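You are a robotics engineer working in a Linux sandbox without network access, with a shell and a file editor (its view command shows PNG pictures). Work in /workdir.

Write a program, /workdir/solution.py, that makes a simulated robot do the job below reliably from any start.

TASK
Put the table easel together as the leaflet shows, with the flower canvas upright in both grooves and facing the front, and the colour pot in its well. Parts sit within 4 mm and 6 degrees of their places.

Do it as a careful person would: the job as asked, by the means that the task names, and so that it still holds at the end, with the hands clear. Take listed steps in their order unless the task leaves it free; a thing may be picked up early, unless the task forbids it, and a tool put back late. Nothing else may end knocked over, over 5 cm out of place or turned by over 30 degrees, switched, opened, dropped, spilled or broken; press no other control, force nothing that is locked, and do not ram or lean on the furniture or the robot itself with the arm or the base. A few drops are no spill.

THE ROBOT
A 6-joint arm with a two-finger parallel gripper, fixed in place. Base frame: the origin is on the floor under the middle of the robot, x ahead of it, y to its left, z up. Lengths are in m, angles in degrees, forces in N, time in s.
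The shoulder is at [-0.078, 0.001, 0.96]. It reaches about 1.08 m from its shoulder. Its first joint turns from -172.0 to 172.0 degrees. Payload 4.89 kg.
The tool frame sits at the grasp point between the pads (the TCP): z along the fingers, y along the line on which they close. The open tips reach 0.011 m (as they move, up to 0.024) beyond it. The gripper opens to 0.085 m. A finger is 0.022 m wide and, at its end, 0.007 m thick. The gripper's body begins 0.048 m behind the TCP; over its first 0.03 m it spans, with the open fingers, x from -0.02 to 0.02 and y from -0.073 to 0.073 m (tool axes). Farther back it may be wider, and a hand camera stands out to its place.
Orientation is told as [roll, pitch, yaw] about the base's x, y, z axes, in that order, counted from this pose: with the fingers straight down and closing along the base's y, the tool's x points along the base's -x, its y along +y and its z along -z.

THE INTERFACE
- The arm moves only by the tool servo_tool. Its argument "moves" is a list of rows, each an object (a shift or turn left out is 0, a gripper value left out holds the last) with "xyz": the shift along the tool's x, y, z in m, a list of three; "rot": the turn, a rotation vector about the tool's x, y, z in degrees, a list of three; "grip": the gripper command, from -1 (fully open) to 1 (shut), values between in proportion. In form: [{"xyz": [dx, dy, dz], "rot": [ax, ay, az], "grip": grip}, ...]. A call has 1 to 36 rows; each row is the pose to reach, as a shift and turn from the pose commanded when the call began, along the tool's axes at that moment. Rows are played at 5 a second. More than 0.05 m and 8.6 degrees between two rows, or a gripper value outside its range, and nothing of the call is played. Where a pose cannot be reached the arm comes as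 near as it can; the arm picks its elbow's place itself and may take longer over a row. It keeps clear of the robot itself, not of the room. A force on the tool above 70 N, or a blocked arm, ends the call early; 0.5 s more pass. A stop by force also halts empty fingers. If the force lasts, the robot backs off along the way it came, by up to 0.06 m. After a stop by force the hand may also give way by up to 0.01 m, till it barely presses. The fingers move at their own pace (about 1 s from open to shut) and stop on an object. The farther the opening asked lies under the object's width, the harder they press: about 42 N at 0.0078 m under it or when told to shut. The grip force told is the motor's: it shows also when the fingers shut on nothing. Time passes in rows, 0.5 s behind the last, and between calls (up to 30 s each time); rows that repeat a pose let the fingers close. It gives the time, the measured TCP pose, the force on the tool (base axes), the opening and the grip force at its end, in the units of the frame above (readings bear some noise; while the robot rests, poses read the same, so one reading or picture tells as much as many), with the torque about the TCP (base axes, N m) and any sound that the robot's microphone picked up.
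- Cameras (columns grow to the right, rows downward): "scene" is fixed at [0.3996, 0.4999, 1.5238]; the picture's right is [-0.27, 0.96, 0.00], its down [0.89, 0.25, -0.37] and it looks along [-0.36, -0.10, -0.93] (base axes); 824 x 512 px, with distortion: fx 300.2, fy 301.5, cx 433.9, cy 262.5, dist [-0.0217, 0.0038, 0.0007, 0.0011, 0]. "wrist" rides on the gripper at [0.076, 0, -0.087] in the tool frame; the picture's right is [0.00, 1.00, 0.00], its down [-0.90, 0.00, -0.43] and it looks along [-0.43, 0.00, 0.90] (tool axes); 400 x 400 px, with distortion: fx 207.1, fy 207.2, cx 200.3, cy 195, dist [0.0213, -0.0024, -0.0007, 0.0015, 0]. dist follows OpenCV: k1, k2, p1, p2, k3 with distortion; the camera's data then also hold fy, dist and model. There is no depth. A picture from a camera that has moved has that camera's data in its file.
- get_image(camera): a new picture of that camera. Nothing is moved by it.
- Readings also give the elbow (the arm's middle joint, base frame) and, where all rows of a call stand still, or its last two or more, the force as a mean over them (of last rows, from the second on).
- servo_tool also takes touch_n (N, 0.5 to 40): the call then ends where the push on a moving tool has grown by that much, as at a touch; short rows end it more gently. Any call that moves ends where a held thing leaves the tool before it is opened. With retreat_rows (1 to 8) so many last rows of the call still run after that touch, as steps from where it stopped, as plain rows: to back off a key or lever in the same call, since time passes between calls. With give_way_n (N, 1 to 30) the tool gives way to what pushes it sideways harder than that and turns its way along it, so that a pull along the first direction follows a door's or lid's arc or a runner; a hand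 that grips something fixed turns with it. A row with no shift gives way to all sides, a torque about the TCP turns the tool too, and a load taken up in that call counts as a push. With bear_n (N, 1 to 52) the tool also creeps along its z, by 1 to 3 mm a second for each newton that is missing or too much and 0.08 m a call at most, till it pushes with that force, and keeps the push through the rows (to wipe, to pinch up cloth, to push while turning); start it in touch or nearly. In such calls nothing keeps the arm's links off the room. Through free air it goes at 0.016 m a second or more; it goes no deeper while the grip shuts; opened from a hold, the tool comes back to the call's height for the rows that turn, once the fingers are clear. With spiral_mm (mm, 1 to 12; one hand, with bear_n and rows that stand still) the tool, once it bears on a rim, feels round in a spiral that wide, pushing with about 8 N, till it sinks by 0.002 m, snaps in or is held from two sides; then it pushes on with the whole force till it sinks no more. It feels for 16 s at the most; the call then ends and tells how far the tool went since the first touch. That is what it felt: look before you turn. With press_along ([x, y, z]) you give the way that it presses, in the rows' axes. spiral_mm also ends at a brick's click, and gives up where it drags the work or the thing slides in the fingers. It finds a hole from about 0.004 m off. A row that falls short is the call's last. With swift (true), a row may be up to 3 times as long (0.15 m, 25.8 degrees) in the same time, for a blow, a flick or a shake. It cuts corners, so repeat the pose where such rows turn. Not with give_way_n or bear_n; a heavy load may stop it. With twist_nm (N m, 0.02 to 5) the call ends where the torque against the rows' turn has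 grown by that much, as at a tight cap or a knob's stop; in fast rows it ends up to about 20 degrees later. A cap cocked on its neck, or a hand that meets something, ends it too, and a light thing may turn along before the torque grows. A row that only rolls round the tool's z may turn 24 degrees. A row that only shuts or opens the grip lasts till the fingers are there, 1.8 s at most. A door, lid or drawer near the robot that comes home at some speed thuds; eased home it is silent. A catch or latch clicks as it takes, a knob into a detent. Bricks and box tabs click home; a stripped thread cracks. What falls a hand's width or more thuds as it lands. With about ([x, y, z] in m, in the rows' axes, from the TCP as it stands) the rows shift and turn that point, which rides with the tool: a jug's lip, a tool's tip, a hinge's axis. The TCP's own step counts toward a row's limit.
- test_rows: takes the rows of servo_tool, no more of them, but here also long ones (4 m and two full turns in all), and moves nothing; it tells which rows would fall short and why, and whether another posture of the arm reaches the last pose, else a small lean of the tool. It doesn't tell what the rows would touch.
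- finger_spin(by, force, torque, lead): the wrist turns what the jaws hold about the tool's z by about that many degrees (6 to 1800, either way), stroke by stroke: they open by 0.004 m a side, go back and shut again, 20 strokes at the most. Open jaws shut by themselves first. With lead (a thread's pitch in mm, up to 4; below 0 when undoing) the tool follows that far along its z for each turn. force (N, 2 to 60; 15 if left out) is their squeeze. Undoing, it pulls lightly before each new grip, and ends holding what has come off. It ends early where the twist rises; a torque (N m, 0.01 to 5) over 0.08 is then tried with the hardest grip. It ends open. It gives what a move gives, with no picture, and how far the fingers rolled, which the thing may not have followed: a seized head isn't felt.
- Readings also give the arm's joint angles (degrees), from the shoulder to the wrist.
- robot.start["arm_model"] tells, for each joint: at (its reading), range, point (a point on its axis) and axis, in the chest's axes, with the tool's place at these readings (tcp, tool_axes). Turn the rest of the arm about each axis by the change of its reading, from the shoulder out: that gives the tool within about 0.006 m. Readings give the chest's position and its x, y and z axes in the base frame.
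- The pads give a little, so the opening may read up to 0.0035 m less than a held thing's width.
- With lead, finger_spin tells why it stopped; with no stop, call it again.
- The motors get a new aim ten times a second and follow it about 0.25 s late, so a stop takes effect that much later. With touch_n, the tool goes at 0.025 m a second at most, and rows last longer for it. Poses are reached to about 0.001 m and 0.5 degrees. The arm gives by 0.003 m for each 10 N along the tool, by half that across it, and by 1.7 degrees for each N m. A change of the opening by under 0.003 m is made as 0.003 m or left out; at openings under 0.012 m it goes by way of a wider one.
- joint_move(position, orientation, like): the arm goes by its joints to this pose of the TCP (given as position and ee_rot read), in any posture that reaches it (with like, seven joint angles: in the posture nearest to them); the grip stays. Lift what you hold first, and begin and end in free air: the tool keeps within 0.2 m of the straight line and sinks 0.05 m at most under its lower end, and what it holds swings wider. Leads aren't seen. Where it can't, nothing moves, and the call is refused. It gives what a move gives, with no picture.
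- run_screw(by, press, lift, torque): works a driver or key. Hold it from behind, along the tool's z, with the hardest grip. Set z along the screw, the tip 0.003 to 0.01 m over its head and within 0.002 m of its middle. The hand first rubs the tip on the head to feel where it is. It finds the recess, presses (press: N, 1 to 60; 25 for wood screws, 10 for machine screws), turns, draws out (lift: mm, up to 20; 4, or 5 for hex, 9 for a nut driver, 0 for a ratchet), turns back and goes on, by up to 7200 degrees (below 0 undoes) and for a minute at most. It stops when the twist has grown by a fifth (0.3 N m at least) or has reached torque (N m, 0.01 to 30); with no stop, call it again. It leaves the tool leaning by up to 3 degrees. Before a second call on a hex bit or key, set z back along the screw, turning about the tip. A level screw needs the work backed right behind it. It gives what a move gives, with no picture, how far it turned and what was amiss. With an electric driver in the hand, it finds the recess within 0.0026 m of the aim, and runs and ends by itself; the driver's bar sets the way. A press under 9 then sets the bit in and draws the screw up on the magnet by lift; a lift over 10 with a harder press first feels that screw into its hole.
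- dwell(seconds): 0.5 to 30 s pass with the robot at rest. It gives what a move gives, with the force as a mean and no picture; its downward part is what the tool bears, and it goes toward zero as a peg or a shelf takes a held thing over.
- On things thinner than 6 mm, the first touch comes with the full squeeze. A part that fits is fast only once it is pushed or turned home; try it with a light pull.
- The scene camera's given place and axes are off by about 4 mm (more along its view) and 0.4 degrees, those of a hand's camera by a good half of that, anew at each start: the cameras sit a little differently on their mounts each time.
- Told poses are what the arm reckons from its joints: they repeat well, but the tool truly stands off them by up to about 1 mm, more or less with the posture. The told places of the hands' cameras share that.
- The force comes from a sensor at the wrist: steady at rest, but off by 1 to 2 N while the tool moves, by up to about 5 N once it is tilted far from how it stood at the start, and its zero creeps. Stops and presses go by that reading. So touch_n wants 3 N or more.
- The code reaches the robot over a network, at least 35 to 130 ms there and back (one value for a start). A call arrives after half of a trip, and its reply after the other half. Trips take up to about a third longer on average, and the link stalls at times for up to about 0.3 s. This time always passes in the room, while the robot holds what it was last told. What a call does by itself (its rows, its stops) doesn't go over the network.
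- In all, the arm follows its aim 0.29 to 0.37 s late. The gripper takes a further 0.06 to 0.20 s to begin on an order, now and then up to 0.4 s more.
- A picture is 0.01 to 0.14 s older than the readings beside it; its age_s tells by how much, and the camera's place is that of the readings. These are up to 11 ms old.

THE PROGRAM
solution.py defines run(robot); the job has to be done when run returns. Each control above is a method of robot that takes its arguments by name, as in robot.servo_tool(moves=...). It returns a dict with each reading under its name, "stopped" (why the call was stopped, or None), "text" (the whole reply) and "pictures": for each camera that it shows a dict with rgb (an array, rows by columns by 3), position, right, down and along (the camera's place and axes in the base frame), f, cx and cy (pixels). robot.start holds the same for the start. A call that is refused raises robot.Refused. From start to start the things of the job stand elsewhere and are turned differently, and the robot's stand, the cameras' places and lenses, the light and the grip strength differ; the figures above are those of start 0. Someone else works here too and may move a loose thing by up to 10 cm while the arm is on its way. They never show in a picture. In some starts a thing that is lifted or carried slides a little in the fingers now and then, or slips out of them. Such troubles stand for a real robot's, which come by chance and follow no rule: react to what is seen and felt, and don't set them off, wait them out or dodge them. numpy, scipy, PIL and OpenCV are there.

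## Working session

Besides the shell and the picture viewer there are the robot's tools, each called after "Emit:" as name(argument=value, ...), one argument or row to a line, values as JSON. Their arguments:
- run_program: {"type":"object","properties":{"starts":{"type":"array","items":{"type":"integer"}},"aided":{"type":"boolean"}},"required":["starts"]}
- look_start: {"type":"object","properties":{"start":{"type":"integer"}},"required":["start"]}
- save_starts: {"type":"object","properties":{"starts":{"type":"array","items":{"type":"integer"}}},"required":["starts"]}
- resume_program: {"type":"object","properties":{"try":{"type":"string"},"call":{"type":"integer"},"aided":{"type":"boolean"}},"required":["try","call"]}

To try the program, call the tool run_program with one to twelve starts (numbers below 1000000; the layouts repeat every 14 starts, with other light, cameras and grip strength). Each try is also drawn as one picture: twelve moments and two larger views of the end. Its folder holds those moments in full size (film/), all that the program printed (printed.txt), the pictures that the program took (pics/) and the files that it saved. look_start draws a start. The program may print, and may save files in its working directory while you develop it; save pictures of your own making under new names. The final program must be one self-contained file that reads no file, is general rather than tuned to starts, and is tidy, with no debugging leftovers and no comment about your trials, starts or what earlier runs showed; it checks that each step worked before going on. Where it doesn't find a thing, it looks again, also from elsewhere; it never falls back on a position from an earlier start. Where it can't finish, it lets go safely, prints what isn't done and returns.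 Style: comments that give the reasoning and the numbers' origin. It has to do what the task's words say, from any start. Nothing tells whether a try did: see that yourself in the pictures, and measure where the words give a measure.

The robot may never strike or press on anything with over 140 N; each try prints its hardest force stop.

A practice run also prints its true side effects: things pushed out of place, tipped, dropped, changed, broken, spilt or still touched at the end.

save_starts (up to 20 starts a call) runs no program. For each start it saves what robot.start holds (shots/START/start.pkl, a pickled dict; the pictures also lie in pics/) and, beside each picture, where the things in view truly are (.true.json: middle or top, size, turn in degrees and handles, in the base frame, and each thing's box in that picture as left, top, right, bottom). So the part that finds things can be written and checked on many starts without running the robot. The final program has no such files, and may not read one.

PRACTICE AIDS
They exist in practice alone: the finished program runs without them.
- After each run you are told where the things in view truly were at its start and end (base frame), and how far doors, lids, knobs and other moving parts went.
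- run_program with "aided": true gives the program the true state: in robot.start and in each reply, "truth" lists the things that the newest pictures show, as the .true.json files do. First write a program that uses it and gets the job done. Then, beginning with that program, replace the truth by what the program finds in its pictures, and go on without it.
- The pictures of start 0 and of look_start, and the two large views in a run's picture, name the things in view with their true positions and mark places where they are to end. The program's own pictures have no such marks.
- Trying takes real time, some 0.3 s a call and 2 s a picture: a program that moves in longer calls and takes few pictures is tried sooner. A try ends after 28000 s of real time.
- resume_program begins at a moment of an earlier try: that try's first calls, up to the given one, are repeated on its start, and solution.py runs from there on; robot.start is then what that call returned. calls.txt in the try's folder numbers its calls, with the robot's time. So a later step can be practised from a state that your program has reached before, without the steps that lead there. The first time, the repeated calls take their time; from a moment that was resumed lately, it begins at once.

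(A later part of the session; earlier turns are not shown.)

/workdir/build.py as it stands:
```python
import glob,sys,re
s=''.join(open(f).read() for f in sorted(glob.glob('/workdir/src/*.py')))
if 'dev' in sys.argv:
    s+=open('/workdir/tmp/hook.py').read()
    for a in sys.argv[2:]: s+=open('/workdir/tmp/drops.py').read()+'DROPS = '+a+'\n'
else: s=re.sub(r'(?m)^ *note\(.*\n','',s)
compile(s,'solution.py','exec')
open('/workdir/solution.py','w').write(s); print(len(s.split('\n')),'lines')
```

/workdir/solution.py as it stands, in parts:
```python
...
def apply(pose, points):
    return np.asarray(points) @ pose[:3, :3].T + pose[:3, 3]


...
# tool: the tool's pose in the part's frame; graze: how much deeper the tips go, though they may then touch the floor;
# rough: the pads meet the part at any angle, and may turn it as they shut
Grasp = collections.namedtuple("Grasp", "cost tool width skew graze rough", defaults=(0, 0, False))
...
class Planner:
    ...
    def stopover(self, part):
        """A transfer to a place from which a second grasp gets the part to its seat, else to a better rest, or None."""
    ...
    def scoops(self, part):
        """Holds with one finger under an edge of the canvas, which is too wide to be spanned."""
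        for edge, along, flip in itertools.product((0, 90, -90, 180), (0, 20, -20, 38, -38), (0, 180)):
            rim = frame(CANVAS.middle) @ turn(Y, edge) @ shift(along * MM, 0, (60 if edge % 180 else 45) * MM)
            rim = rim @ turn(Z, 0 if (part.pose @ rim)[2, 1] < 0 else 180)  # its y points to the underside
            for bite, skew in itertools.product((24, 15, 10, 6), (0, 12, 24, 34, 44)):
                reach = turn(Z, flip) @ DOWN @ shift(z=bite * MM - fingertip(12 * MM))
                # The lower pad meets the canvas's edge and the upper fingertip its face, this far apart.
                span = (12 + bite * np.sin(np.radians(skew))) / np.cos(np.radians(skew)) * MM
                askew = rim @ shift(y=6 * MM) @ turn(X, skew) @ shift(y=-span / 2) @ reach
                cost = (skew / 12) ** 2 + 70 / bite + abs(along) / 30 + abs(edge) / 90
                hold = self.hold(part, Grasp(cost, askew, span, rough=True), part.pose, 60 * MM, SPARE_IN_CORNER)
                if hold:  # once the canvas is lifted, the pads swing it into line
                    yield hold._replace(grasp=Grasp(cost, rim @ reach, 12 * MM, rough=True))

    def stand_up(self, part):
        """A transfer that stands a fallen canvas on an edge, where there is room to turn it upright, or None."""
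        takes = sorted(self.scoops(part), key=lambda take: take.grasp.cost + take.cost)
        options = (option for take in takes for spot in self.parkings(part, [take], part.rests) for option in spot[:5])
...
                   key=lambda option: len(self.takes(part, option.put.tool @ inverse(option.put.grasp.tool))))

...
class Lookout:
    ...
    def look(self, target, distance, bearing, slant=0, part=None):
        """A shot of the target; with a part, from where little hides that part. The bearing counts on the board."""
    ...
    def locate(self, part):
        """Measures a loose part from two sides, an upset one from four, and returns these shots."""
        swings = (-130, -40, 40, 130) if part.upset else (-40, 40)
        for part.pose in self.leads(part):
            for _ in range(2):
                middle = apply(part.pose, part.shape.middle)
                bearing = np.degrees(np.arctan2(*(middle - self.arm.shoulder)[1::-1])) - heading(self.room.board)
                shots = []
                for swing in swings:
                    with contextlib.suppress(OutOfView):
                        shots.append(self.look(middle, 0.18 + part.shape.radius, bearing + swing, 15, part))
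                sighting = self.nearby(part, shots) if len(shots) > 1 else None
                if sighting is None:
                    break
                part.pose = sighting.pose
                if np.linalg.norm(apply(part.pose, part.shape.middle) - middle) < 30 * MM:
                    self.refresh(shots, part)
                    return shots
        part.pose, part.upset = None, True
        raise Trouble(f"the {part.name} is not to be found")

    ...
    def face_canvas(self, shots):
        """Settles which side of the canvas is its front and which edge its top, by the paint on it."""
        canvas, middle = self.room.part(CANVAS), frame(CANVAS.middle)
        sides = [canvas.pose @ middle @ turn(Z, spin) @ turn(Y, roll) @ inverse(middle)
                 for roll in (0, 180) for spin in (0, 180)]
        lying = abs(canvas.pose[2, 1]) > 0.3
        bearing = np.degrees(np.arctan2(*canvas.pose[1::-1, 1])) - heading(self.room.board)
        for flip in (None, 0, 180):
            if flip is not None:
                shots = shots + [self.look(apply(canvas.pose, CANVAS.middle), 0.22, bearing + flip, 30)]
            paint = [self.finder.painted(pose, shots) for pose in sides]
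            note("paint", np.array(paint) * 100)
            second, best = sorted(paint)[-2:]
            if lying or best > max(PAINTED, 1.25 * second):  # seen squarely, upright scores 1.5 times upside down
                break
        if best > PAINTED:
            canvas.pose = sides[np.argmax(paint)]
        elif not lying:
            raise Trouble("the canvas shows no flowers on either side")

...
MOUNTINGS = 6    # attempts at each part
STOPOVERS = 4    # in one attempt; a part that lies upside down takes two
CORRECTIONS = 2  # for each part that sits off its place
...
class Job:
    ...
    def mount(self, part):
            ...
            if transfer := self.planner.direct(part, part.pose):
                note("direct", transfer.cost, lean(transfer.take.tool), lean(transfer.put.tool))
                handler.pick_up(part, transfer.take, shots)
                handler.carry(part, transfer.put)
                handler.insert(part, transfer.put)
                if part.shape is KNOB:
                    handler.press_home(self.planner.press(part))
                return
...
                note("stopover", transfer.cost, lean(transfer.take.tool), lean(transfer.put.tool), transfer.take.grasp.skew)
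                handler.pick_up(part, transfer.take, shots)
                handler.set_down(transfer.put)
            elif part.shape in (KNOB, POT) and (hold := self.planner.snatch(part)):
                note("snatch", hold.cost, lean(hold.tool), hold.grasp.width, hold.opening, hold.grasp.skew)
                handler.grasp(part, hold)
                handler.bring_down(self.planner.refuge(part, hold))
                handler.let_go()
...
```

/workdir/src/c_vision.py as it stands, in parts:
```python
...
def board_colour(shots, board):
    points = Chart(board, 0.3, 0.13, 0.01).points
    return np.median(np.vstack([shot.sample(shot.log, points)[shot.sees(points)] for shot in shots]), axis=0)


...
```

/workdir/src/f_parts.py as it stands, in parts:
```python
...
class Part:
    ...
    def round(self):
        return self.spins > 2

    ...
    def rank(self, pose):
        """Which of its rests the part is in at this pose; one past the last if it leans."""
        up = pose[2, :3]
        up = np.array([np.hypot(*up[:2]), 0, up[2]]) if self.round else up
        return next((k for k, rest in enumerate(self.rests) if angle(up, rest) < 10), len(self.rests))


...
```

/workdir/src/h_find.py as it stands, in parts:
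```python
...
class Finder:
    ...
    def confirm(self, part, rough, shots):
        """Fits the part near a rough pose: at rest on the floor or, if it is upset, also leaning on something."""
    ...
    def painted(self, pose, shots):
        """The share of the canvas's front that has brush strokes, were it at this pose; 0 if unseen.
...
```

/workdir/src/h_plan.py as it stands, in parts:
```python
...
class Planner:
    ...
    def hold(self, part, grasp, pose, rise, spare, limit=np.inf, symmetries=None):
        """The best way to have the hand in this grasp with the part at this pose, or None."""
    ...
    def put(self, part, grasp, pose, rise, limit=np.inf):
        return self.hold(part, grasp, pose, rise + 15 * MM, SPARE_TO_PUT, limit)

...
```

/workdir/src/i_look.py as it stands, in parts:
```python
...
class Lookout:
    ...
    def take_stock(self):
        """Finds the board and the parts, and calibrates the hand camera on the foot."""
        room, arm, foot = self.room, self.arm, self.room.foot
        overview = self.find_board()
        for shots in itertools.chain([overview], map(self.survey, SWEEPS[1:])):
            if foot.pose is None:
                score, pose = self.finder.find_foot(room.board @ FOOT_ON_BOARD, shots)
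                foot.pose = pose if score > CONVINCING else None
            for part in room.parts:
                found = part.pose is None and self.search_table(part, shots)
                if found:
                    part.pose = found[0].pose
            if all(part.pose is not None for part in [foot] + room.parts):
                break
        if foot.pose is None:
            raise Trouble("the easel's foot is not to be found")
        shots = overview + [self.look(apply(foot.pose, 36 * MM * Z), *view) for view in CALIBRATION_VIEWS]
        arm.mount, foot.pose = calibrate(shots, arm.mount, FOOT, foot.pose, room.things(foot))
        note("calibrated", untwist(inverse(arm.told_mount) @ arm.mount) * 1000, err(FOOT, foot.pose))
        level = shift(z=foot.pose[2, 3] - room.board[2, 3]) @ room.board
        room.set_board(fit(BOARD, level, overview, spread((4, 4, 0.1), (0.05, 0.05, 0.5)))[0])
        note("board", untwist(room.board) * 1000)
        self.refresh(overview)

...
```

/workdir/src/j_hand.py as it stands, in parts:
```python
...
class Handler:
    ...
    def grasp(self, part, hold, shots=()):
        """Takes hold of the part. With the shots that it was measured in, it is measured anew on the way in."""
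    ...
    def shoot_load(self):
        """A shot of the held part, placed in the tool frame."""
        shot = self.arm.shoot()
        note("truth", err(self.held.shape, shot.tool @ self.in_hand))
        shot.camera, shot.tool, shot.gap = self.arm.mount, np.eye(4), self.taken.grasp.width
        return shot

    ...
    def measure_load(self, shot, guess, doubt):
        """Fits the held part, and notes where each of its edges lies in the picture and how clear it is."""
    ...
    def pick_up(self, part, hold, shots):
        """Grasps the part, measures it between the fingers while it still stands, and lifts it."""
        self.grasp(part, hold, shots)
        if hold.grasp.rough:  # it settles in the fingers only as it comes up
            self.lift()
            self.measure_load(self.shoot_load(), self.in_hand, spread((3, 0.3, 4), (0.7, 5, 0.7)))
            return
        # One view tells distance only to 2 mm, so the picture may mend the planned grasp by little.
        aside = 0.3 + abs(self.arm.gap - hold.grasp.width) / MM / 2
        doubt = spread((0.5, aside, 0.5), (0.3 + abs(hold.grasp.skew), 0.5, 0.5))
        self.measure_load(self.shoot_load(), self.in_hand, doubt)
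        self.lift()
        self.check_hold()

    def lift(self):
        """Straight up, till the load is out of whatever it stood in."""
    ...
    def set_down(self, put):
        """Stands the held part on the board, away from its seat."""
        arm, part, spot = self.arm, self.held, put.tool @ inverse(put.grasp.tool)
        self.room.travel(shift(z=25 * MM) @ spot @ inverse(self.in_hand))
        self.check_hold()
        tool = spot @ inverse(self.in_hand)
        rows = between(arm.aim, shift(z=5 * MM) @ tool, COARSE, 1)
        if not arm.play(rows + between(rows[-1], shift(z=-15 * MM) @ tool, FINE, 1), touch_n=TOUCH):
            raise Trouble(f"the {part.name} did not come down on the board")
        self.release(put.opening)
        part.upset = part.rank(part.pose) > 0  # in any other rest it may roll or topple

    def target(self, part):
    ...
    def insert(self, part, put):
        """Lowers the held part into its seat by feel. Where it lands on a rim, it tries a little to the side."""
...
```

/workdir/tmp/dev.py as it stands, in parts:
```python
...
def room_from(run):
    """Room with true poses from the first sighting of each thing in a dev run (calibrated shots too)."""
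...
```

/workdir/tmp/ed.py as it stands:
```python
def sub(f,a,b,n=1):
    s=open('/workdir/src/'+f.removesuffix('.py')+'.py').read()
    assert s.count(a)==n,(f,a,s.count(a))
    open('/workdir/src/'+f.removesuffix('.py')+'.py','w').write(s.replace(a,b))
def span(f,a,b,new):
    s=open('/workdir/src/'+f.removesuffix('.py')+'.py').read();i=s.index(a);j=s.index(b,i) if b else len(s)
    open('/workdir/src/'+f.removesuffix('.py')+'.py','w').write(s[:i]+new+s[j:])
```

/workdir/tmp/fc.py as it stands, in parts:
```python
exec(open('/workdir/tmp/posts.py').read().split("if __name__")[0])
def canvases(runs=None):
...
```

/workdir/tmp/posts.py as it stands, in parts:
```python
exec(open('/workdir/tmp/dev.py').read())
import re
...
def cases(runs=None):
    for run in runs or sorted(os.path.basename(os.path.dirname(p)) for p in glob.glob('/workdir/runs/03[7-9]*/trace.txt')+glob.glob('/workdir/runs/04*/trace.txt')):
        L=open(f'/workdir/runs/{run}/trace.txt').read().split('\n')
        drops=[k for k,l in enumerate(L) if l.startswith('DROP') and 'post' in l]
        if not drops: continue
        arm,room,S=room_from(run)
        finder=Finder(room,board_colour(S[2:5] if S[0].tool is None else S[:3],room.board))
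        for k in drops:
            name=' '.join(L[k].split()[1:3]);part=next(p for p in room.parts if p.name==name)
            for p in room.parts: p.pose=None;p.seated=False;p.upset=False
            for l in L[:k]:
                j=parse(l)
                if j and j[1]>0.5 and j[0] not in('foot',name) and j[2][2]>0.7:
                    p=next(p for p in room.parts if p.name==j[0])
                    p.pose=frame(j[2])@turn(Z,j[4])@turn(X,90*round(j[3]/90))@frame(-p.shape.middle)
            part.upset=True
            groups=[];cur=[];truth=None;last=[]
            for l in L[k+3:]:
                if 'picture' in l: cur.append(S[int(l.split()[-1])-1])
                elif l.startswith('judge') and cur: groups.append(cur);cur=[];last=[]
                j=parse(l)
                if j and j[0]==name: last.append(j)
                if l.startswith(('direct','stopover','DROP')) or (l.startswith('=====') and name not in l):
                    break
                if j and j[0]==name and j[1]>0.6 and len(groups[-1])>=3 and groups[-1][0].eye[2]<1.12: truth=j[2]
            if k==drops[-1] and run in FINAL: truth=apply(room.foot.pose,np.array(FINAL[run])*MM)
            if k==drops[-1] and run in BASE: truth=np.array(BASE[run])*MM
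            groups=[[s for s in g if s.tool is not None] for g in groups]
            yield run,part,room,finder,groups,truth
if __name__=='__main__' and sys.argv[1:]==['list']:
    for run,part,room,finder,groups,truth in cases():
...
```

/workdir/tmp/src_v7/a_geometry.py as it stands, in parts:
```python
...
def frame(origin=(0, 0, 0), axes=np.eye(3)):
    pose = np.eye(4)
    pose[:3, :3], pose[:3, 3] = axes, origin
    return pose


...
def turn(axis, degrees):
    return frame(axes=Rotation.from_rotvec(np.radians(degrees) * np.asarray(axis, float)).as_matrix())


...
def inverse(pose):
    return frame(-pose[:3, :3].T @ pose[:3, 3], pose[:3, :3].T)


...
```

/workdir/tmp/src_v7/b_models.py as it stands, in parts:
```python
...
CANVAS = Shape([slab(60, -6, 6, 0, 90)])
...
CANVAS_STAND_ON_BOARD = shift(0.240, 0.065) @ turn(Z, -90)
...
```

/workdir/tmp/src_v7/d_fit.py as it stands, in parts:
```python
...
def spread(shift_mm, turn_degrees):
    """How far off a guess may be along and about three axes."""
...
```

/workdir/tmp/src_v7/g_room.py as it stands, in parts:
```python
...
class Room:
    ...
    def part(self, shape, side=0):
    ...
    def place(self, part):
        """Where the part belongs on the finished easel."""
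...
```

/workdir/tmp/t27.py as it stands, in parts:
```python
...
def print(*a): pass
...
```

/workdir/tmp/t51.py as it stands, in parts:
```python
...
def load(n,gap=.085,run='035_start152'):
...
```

```bash
cd /workdir && cat > tmp/e53.py <<'EOF'
import sys;sys.path.insert(0,'/workdir/tmp')
from ed import *
sub('j_hand','''        if hold.grasp.rough:  # it settles in the fingers only as it comes up
            self.lift()
            self.measure_load(self.shoot_load(), self.in_hand, spread((3, 0.3, 4), (0.7, 5, 0.7)))
''','''        if hold.grasp.rough:  # it settles in the fingers only as it comes up, and may stay somewhat askew
            self.lift()
            self.measure_load(self.shoot_load(), self.in_hand, spread((3, 1, 5), (6, 7, 0.7)))
''')
sub('j_hand','''        part.upset = part.rank(part.pose) > 0  # in any other rest it may roll or topple
''','''        part.upset = part.rank(part.pose) > 0 or put.grasp.rough  # it may then roll or topple
''')
EOF
python3 tmp/e53.py && cat > tmp/t88.py <<'EOF'
exec(open('/workdir/tmp/posts.py').read().split("if __name__")[0])
rows=[]
for f in sorted(glob.glob('/workdir/runs/0[2-5]*/trace.txt'))[int(sys.argv[1])::2]:
    run=f.split('/')[-2];L=open(f).read().split('\n')
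    if not any(l.startswith('calibrated') for l in L) or not os.path.exists(f.replace('trace.txt','log.pkl')): continue
    ks=[k for k,l in enumerate(L) if l.startswith('=====') and 'canvas' in l]
    if not ks: continue
    e=next((k for k in range(ks[0],len(L)) if L[k].startswith(('direct','stopover','!!'))),None)
    if e is None or L[e].startswith('!!'): continue
    try: arm,room,S=room_from(run)
    except Exception as x: continue
    ns=[int(l.split()[-1])-1 for l in L[ks[0]:e] if l.startswith('   #') and 'picture' in l]
    for p in room.parts[:3]: p.pose=room.place(p);p.seated=True
    F=Finder(room,board_colour([s for s in S[:6] if s.tool is not None][1:4],room.board));c=room.part(CANVAS)
    seen=F.confirm(c,room.board@CANVAS_STAND_ON_BOARD,[S[n] for n in ns])
    if seen.score<.5: continue
    m=frame(CANVAS.middle);sides=[seen.pose@m@turn(Z,s)@turn(Y,r)@inverse(m) for r in (0,180) for s in (0,180)]
    rows.append((run,[F.painted(p,[S[n] for n in ns[:2]]) for p in sides],[F.painted(p,[S[n] for n in ns]) for p in sides],len(ns)))
pickle.dump(rows,open('/workdir/tmp/paint%s.pkl'%sys.argv[1],'wb'))
EOF
(timeout 560 python3 tmp/t88.py 0 > tmp/o0.txt 2>&1 &); timeout 560 python3 tmp/t88.py 1; sleep 15; cat tmp/o0.txt; python3 - <<'EOF'
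import pickle,numpy as np
R=sum((pickle.load(open(f'/workdir/tmp/paint{k}.pkl','rb')) for k in (0,1)),[]);print(len(R))
for j in (1,2):
    P=np.array([r[j] for r in R]);seen=P.max(1)>.06;Q=P[seen]
    print('seen',seen.sum(),'argmax',np.bincount(Q.argmax(1),minlength=4),'best',np.percentile(Q.max(1),[0,10,50]).round(2),'ratio',np.percentile(Q[:,0]/np.maximum(Q[:,2],1e-3),[0,5,25,50,100]).round(2),'back',P[:,[1,3]].max().round(3))
EOF
```

```text
Traceback (most recent call last):
  File "<stdin>", line 2, in <module>
  File "<stdin>", line 2, in <genexpr>
FileNotFoundError: [Errno 2] No such file or directory: '/workdir/tmp/paint0.pkl'
```

```bash
cd /workdir && ls runs/0[2-5]*/log.pkl | wc -l; pgrep -af t88; ls -la tmp/paint*; cat tmp/o0.txt; sleep 120; pgrep -af t88; ls -la tmp/paint*
```

```text
137ls: cannot access 'tmp/paint*': No such file or directory
ls: cannot access 'tmp/paint*': No such file or directory
```

```bash
cd /workdir && export OMP_NUM_THREADS=1 OPENBLAS_NUM_THREADS=1; sed -i 's/^    rows.append(/    print(run,flush=True);rows.append(/; s/0\[2-5\]\*/0[3-5]*/' tmp/t88.py; ls runs/0[3-5]*/log.pkl | wc -l; (python3 tmp/t88.py 0 > tmp/o0.txt 2>&1 &); python3 tmp/t88.py 1 > tmp/o1.txt 2>&1; while pgrep -f t88.py >/dev/null; do sleep 3; done; python3 - <<'EOF'
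import pickle,numpy as np
R=sum((pickle.load(open(f'/workdir/tmp/paint{k}.pkl','rb')) for k in (0,1)),[]);print(len(R))
for j in (1,2):
    P=np.array([r[j] for r in R]);seen=P.max(1)>.06;Q=P[seen]
    print('seen',seen.sum(),'argmax',np.bincount(Q.argmax(1),minlength=4),'best',np.percentile(Q.max(1),[0,10,50]).round(2),'ratio',np.percentile(Q[:,0]/np.maximum(Q[:,2],1e-3),[0,5,25,50,100]).round(2),'back',P[:,[1,3]].max().round(3))
EOF
```

```text
93bash: 19635 Killed                     python3 tmp/t88.py 1 > tmp/o1.txt 2>&1
Traceback (most recent call last):
  File "<stdin>", line 2, in <module>
  File "<stdin>", line 2, in <genexpr>
FileNotFoundError: [Errno 2] No such file or directory: '/workdir/tmp/paint1.pkl'
```

```bash
cd /workdir && export OMP_NUM_THREADS=1 OPENBLAS_NUM_THREADS=1; ls -la tmp/paint*; tail -n 2 tmp/o0.txt tmp/o1.txt; sed -i "s/^    ks=\[k for k,l in enumerate(L) if l.startswith('=====')/    if os.path.getsize(f.replace('trace.txt','log.pkl'))>90e6: continue\n&/" tmp/t88.py; python3 tmp/t88.py 1 > tmp/o1.txt 2>&1; python3 - <<'EOF'
import pickle,numpy as np
R=sum((pickle.load(open(f'/workdir/tmp/paint{k}.pkl','rb')) for k in (0,1)),[]);print(len(R))
for j in (1,2):
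    P=np.array([r[j] for r in R]);seen=P.max(1)>.06;Q=P[seen]
    print('seen',seen.sum(),'argmax',np.bincount(Q.argmax(1),minlength=4),'best',np.percentile(Q.max(1),[0,10,50]).round(2),'ratio',np.percentile(Q[:,0]/np.maximum(Q[:,2],1e-3),[0,5,25,50,100]).round(2),'back',P[:,[1,3]].max().round(3))
EOF
```

```text
-rw-r--r-- 1 agent agent 5560 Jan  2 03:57 tmp/paint0.pkl
==> tmp/o0.txt <==
056_start339
056_start341

==> tmp/o1.txt <==
045_start316
056_start330
73
seen 73 argmax [73  0  0  0] best [0.13 0.14 0.21] ratio [1.14 1.22 1.38 1.45 1.57] back 0.0
seen 73 argmax [73  0  0  0] best [0.13 0.14 0.21] ratio [1.14 1.23 1.38 1.45 1.57] back 0.0
```

```bash
cd /workdir && cat > tmp/e54.py <<'EOF'
import sys;sys.path.insert(0,'/workdir/tmp')
from ed import *
sub('i_look','''                shots = shots + [self.look(apply(canvas.pose, CANVAS.middle), 0.22, bearing + flip, 30)]
''','''                with contextlib.suppress(OutOfView):
                    shots = shots + [self.look(apply(canvas.pose, CANVAS.middle), 0.22, bearing + flip, 30)]
''')
sub('i_look','''# seen squarely, upright scores 1.5 times upside down''','''# seen squarely, upright scores 1.4 times upside down''')
sub('i_look','''        lying = abs(canvas.pose[2, 1]) > 0.3
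''','''        lying = abs(canvas.pose[2, 1]) > 0.3  # then only one side can be seen
''')
sub('h_plan','''            for bite, skew in itertools.product((24, 15, 10, 6), (0, 12, 24, 34, 44)):
''','''            # The bite is how far (mm) the pads reach past the edge. The skew lets the hand stand steeper than the
            # canvas lies; the more of it, the harder the pads try to squeeze the canvas out.
            for bite, skew in itertools.product((24, 15, 10, 6), (0, 12, 24, 34, 44)):
''')
sub('f_parts','''# rough: the pads meet the part at any angle, and may turn it as they shut''','''# rough: the pads meet the part at an angle, and may turn it as they shut''')
sub('k_job','''STOPOVERS = 4    # in one attempt; a part that lies upside down takes two''','''STOPOVERS = 4    # in one attempt; a part that lies upside down takes two, a fallen canvas three''')
sub('k_job','''            if transfer := self.planner.stopover(part) or part.shape is CANVAS and self.planner.stand_up(part):''','''            if transfer := self.planner.stopover(part) or (part.shape is CANVAS and self.planner.stand_up(part)):''')
EOF
python3 tmp/e54.py && python3 build.py && python3 tmp/lint.py; awk 'length>120' solution.py; diff tmp/solution_v7.py solution.py
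```

```text
2155 lines
unused def __post_init__
['open']
332a333,338
>     def ground(self, height):
>         """For each pixel, the point that it shows of the level plane at this height."""
>         pixels = np.dstack(np.meshgrid(*map(np.arange, self.size)))
>         rays = np.dstack([(pixels - self.centre) / self.focal, np.ones(pixels.shape[:2])]) @ self.camera[:3, :3].T
>         return self.eye + rays * (height - self.eye[2]) / np.minimum(rays[..., 2:], -1e-3)
> 
747c753
< # rough: the pads meet the part at any angle, and may turn it as they shut
---
> # rough: the pads meet the part at an angle, and may turn it as they shut
847,848c853,855
<     canvas = Part("canvas", CANVAS, "canvas", [Z], 1, pinches(12, along(74), LEANS, (14, 6), both),
<                   shift(z=50 * MM), 6 * MM)
---
>     # A canvas that stands on another edge is turned over its corners, a quarter turn at a time.
>     grasps = pinches(12, along(74), LEANS, (14, 6), both) + pinches(12, along(16)[3:], (135, -135), (14, 6), both)
>     canvas = Part("canvas", CANVAS, "canvas", [Z, X, -X, -Z], 1, grasps, shift(z=50 * MM), 6 * MM)
1169c1176
<         """The part's colour in the shot, toned down where a known part of the same material accounts for it."""
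---
>         """The part's colour in the shot, toned down where something else of that colour accounts for it."""
1170a1178,1179
>         if part.shape is CANVAS:  # the tub, the leaflet and the floor are as white
>             known |= ~self.room.over_table(shot.ground(self.room.board[2, 3]))
1194a1204
>         eyes = (apply(inverse(chart.pose), [shot.eye for shot in shots]) - chart.local[0, 0]) / cell
1198c1208,1213
<             return ndimage.map_coordinates(volume, cells.transpose(2, 0, 1), order=1).mean(1)
---
>             filled = ndimage.map_coordinates(volume, cells.transpose(2, 0, 1), order=1).mean(1)
>             if shape is not CANVAS:
>                 return filled
>             # A thin plate fits into that space in many ways. The true one also covers the colour in the pictures.
>             facing = np.abs((unit(eyes[:, None] - middles) * turns.apply(Y)).sum(2)).mean(0)
>             return 1 + (filled - 1) * (0.15 + facing)
1241c1256,1259
<         """The share of the canvas's front that has brush strokes, were it at this pose; 0 if unseen."""
---
>         """The share of the canvas's front that has brush strokes, were it at this pose; 0 if unseen.
> 
>         The green of the stems counts twice in the lower half and not at all in the upper, so upright scores best.
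>         """
1250c1268,1270
<                 strokes = np.linalg.norm(tints - ndimage.median_filter(tints, (9, 9, 1)), axis=2) > 0.05
---
>                 tints -= ndimage.median_filter(tints, (9, 9, 1))
>                 green = (tints[..., 1] > 0.03) & (tints[..., 0] < -0.03)
>                 strokes = (np.linalg.norm(tints, axis=2) > 0.05) * (1 - green * np.sign(face.local[..., 1]))
1259a1280
> ROUGH_LEAN = 75      # for a part that can't be had otherwise, where the models show room for it
1291,1292c1312,1313
<             posture = lean(tool) < MAX_LEAN and (abs(tool[2, 1]) < 0.45 or part.upset) and self.room.arm.posture(tool)
<             if posture:
---
>             fair = lean(tool) < (ROUGH_LEAN if grasp.rough else MAX_LEAN) and (abs(tool[2, 1]) < 0.45 or part.upset)
>             if posture := fair and self.room.arm.posture(tool):
1315a1337,1341
>     def takes(self, part, pose):
>         """All the holds that get the part up from this pose, the best first."""
>         takes = (self.take(part, grasp, pose) for grasp in part.grasps)
>         return sorted(filter(None, takes), key=lambda take: take.grasp.cost + take.cost)
> 
1395,1396c1421
<         takes = [take for grasp in part.grasps if (take := self.take(part, grasp, part.pose))]
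<         takes.sort(key=lambda take: take.grasp.cost + take.cost)
---
>         takes = self.takes(part, part.pose)
1423a1449,1472
>     def scoops(self, part):
>         """Holds with one finger under an edge of the canvas, which is too wide to be spanned."""
>         for edge, along, flip in itertools.product((0, 90, -90, 180), (0, 20, -20, 38, -38), (0, 180)):
>             rim = frame(CANVAS.middle) @ turn(Y, edge) @ shift(along * MM, 0, (60 if edge % 180 else 45) * MM)
>             rim = rim @ turn(Z, 0 if (part.pose @ rim)[2, 1] < 0 else 180)  # its y points to the underside
>             # The bite is how far (mm) the pads reach past the edge. The skew lets the hand stand steeper than the
>             # canvas lies; the more of it, the harder the pads try to squeeze the canvas out.
>             for bite, skew in itertools.product((24, 15, 10, 6), (0, 12, 24, 34, 44)):
>                 reach = turn(Z, flip) @ DOWN @ shift(z=bite * MM - fingertip(12 * MM))
>                 # The lower pad meets the canvas's edge and the upper fingertip its face, this far apart.
>                 span = (12 + bite * np.sin(np.radians(skew))) / np.cos(np.radians(skew)) * MM
>                 askew = rim @ shift(y=6 * MM) @ turn(X, skew) @ shift(y=-span / 2) @ reach
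>                 cost = (skew / 12) ** 2 + 70 / bite + abs(along) / 30 + abs(edge) / 90
>                 hold = self.hold(part, Grasp(cost, askew, span, rough=True), part.pose, 60 * MM, SPARE_IN_CORNER)
>                 if hold:  # once the canvas is lifted, the pads swing it into line
>                     yield hold._replace(grasp=Grasp(cost, rim @ reach, 12 * MM, rough=True))
> 
>     def stand_up(self, part):
>         """A transfer that stands a fallen canvas on an edge, where there is room to turn it upright, or None."""
>         takes = sorted(self.scoops(part), key=lambda take: take.grasp.cost + take.cost)
>         options = (option for take in takes for spot in self.parkings(part, [take], part.rests) for option in spot[:5])
>         return max(itertools.islice(options, 20), default=None,
>                    key=lambda option: len(self.takes(part, option.put.tool @ inverse(option.put.grasp.tool))))
> 
1581,1582c1630,1635
<         """Settles which side of the canvas is its front, by the paint on it."""
<         canvas = self.room.part(CANVAS)
---
>         """Settles which side of the canvas is its front and which edge its top, by the paint on it."""
>         canvas, middle = self.room.part(CANVAS), frame(CANVAS.middle)
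>         sides = [canvas.pose @ middle @ turn(Z, spin) @ turn(Y, roll) @ inverse(middle)
>                  for roll in (0, 180) for spin in (0, 180)]
>         lying = abs(canvas.pose[2, 1]) > 0.3  # then only one side can be seen
>         bearing = np.degrees(np.arctan2(*canvas.pose[1::-1, 1])) - heading(self.room.board)
1585,1587c1638,1639
<                 bearing = heading(canvas.pose) + flip + 90 - heading(self.room.board)
<                 shots = shots + [self.look(apply(canvas.pose, CANVAS.middle), 0.22, bearing, 30)]
<             sides = [canvas.pose, canvas.pose @ turn(Z, 180)]
---
>                 with contextlib.suppress(OutOfView):
>                     shots = shots + [self.look(apply(canvas.pose, CANVAS.middle), 0.22, bearing + flip, 30)]
1589,1592c1641,1647
<             if max(paint) > PAINTED:
<                 canvas.pose = sides[np.argmax(paint)]
<                 return
<         raise Trouble("the canvas shows no flowers on either side")
---
>             second, best = sorted(paint)[-2:]
>             if lying or best > max(PAINTED, 1.25 * second):  # seen squarely, upright scores 1.4 times upside down
>                 break
>         if best > PAINTED:
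>             canvas.pose = sides[np.argmax(paint)]
>         elif not lying:
>             raise Trouble("the canvas shows no flowers on either side")
1746a1802,1805
>         if hold.grasp.rough:  # it settles in the fingers only as it comes up, and may stay somewhat askew
>             self.lift()
>             self.measure_load(self.shoot_load(), self.in_hand, spread((3, 1, 5), (6, 7, 0.7)))
>             return
1759c1818,1819
<             if room.gap(apply(shift(z=rise) @ self.carried(), self.held.shape.skin)) > 10 * MM:
---
>             points = apply(shift(z=rise) @ self.carried(), self.held.shape.skin)
>             if min(room.gap(points), room.floor_gap(points)) > 10 * MM:
1812c1872
<         part.upset = part.rank(part.pose) > 0  # in any other rest it may roll or topple
---
>         part.upset = part.rank(part.pose) > 0 or put.grasp.rough  # it may then roll or topple
1982c2042
< STOPOVERS = 4    # in one attempt; a part that lies upside down takes two
---
> STOPOVERS = 4    # in one attempt; a part that lies upside down takes two, a fallen canvas three
2013c2073
<             if transfer := self.planner.stopover(part):
---
>             if transfer := self.planner.stopover(part) or (part.shape is CANVAS and self.planner.stand_up(part)):
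```

```bash
cd /workdir && cp solution.py tmp/solution_v8.py && rm -rf tmp/src_v8 && cp -r src tmp/src_v8 && python3 build.py && cmp solution.py tmp/solution_v8.py && python3 tmp/lint.py; wc -l solution.py; cat tmp/b.sh; cat tmp/c.sh; ls
```

```text
2155 lines
unused def __post_init__
['open']
2154 solution.py
for r in /workdir/runs/$1_start*; do echo "$(basename $r): $(grep -E '=====|^stopover|^snatch|^raise|!!|SLID|^poke' $r/trace.txt | sed -E 's/===== mount /|/; s/===== /|/; s/ -?[01]$//; s/^poke.*/./; s/^stopover.*/VIA/; s/^snatch.*/SNATCH/; s/hold SLID ([0-9.]+) px still ([-0-9.]+) /SLID\1/; s/!! Trouble: /!/; s/!! The easel is together./OK/' | cut -c1-50 | tr -d '\n' | tr -s ' ')"; done
#!/bin/bash
# condensed trace: c.sh RUN [from-regex] [lines]
awk -v p="${2:-DROP}" '$0~p{f=1} f' /workdir/runs/$1/trace.txt | grep -v "servo\|^hold\|^truth \|^misfit\|judge foot" | awk '/picture/{printf "P%s ", $3; next} /^judge/{j=$0; n++; next} {if(n){print "   (" n " judges) last: " j; n=0}; print}' | cut -c1-200 | head -${3:-40}
build.py
pics
runs
shots
solution.py
src
start0
tmp
```

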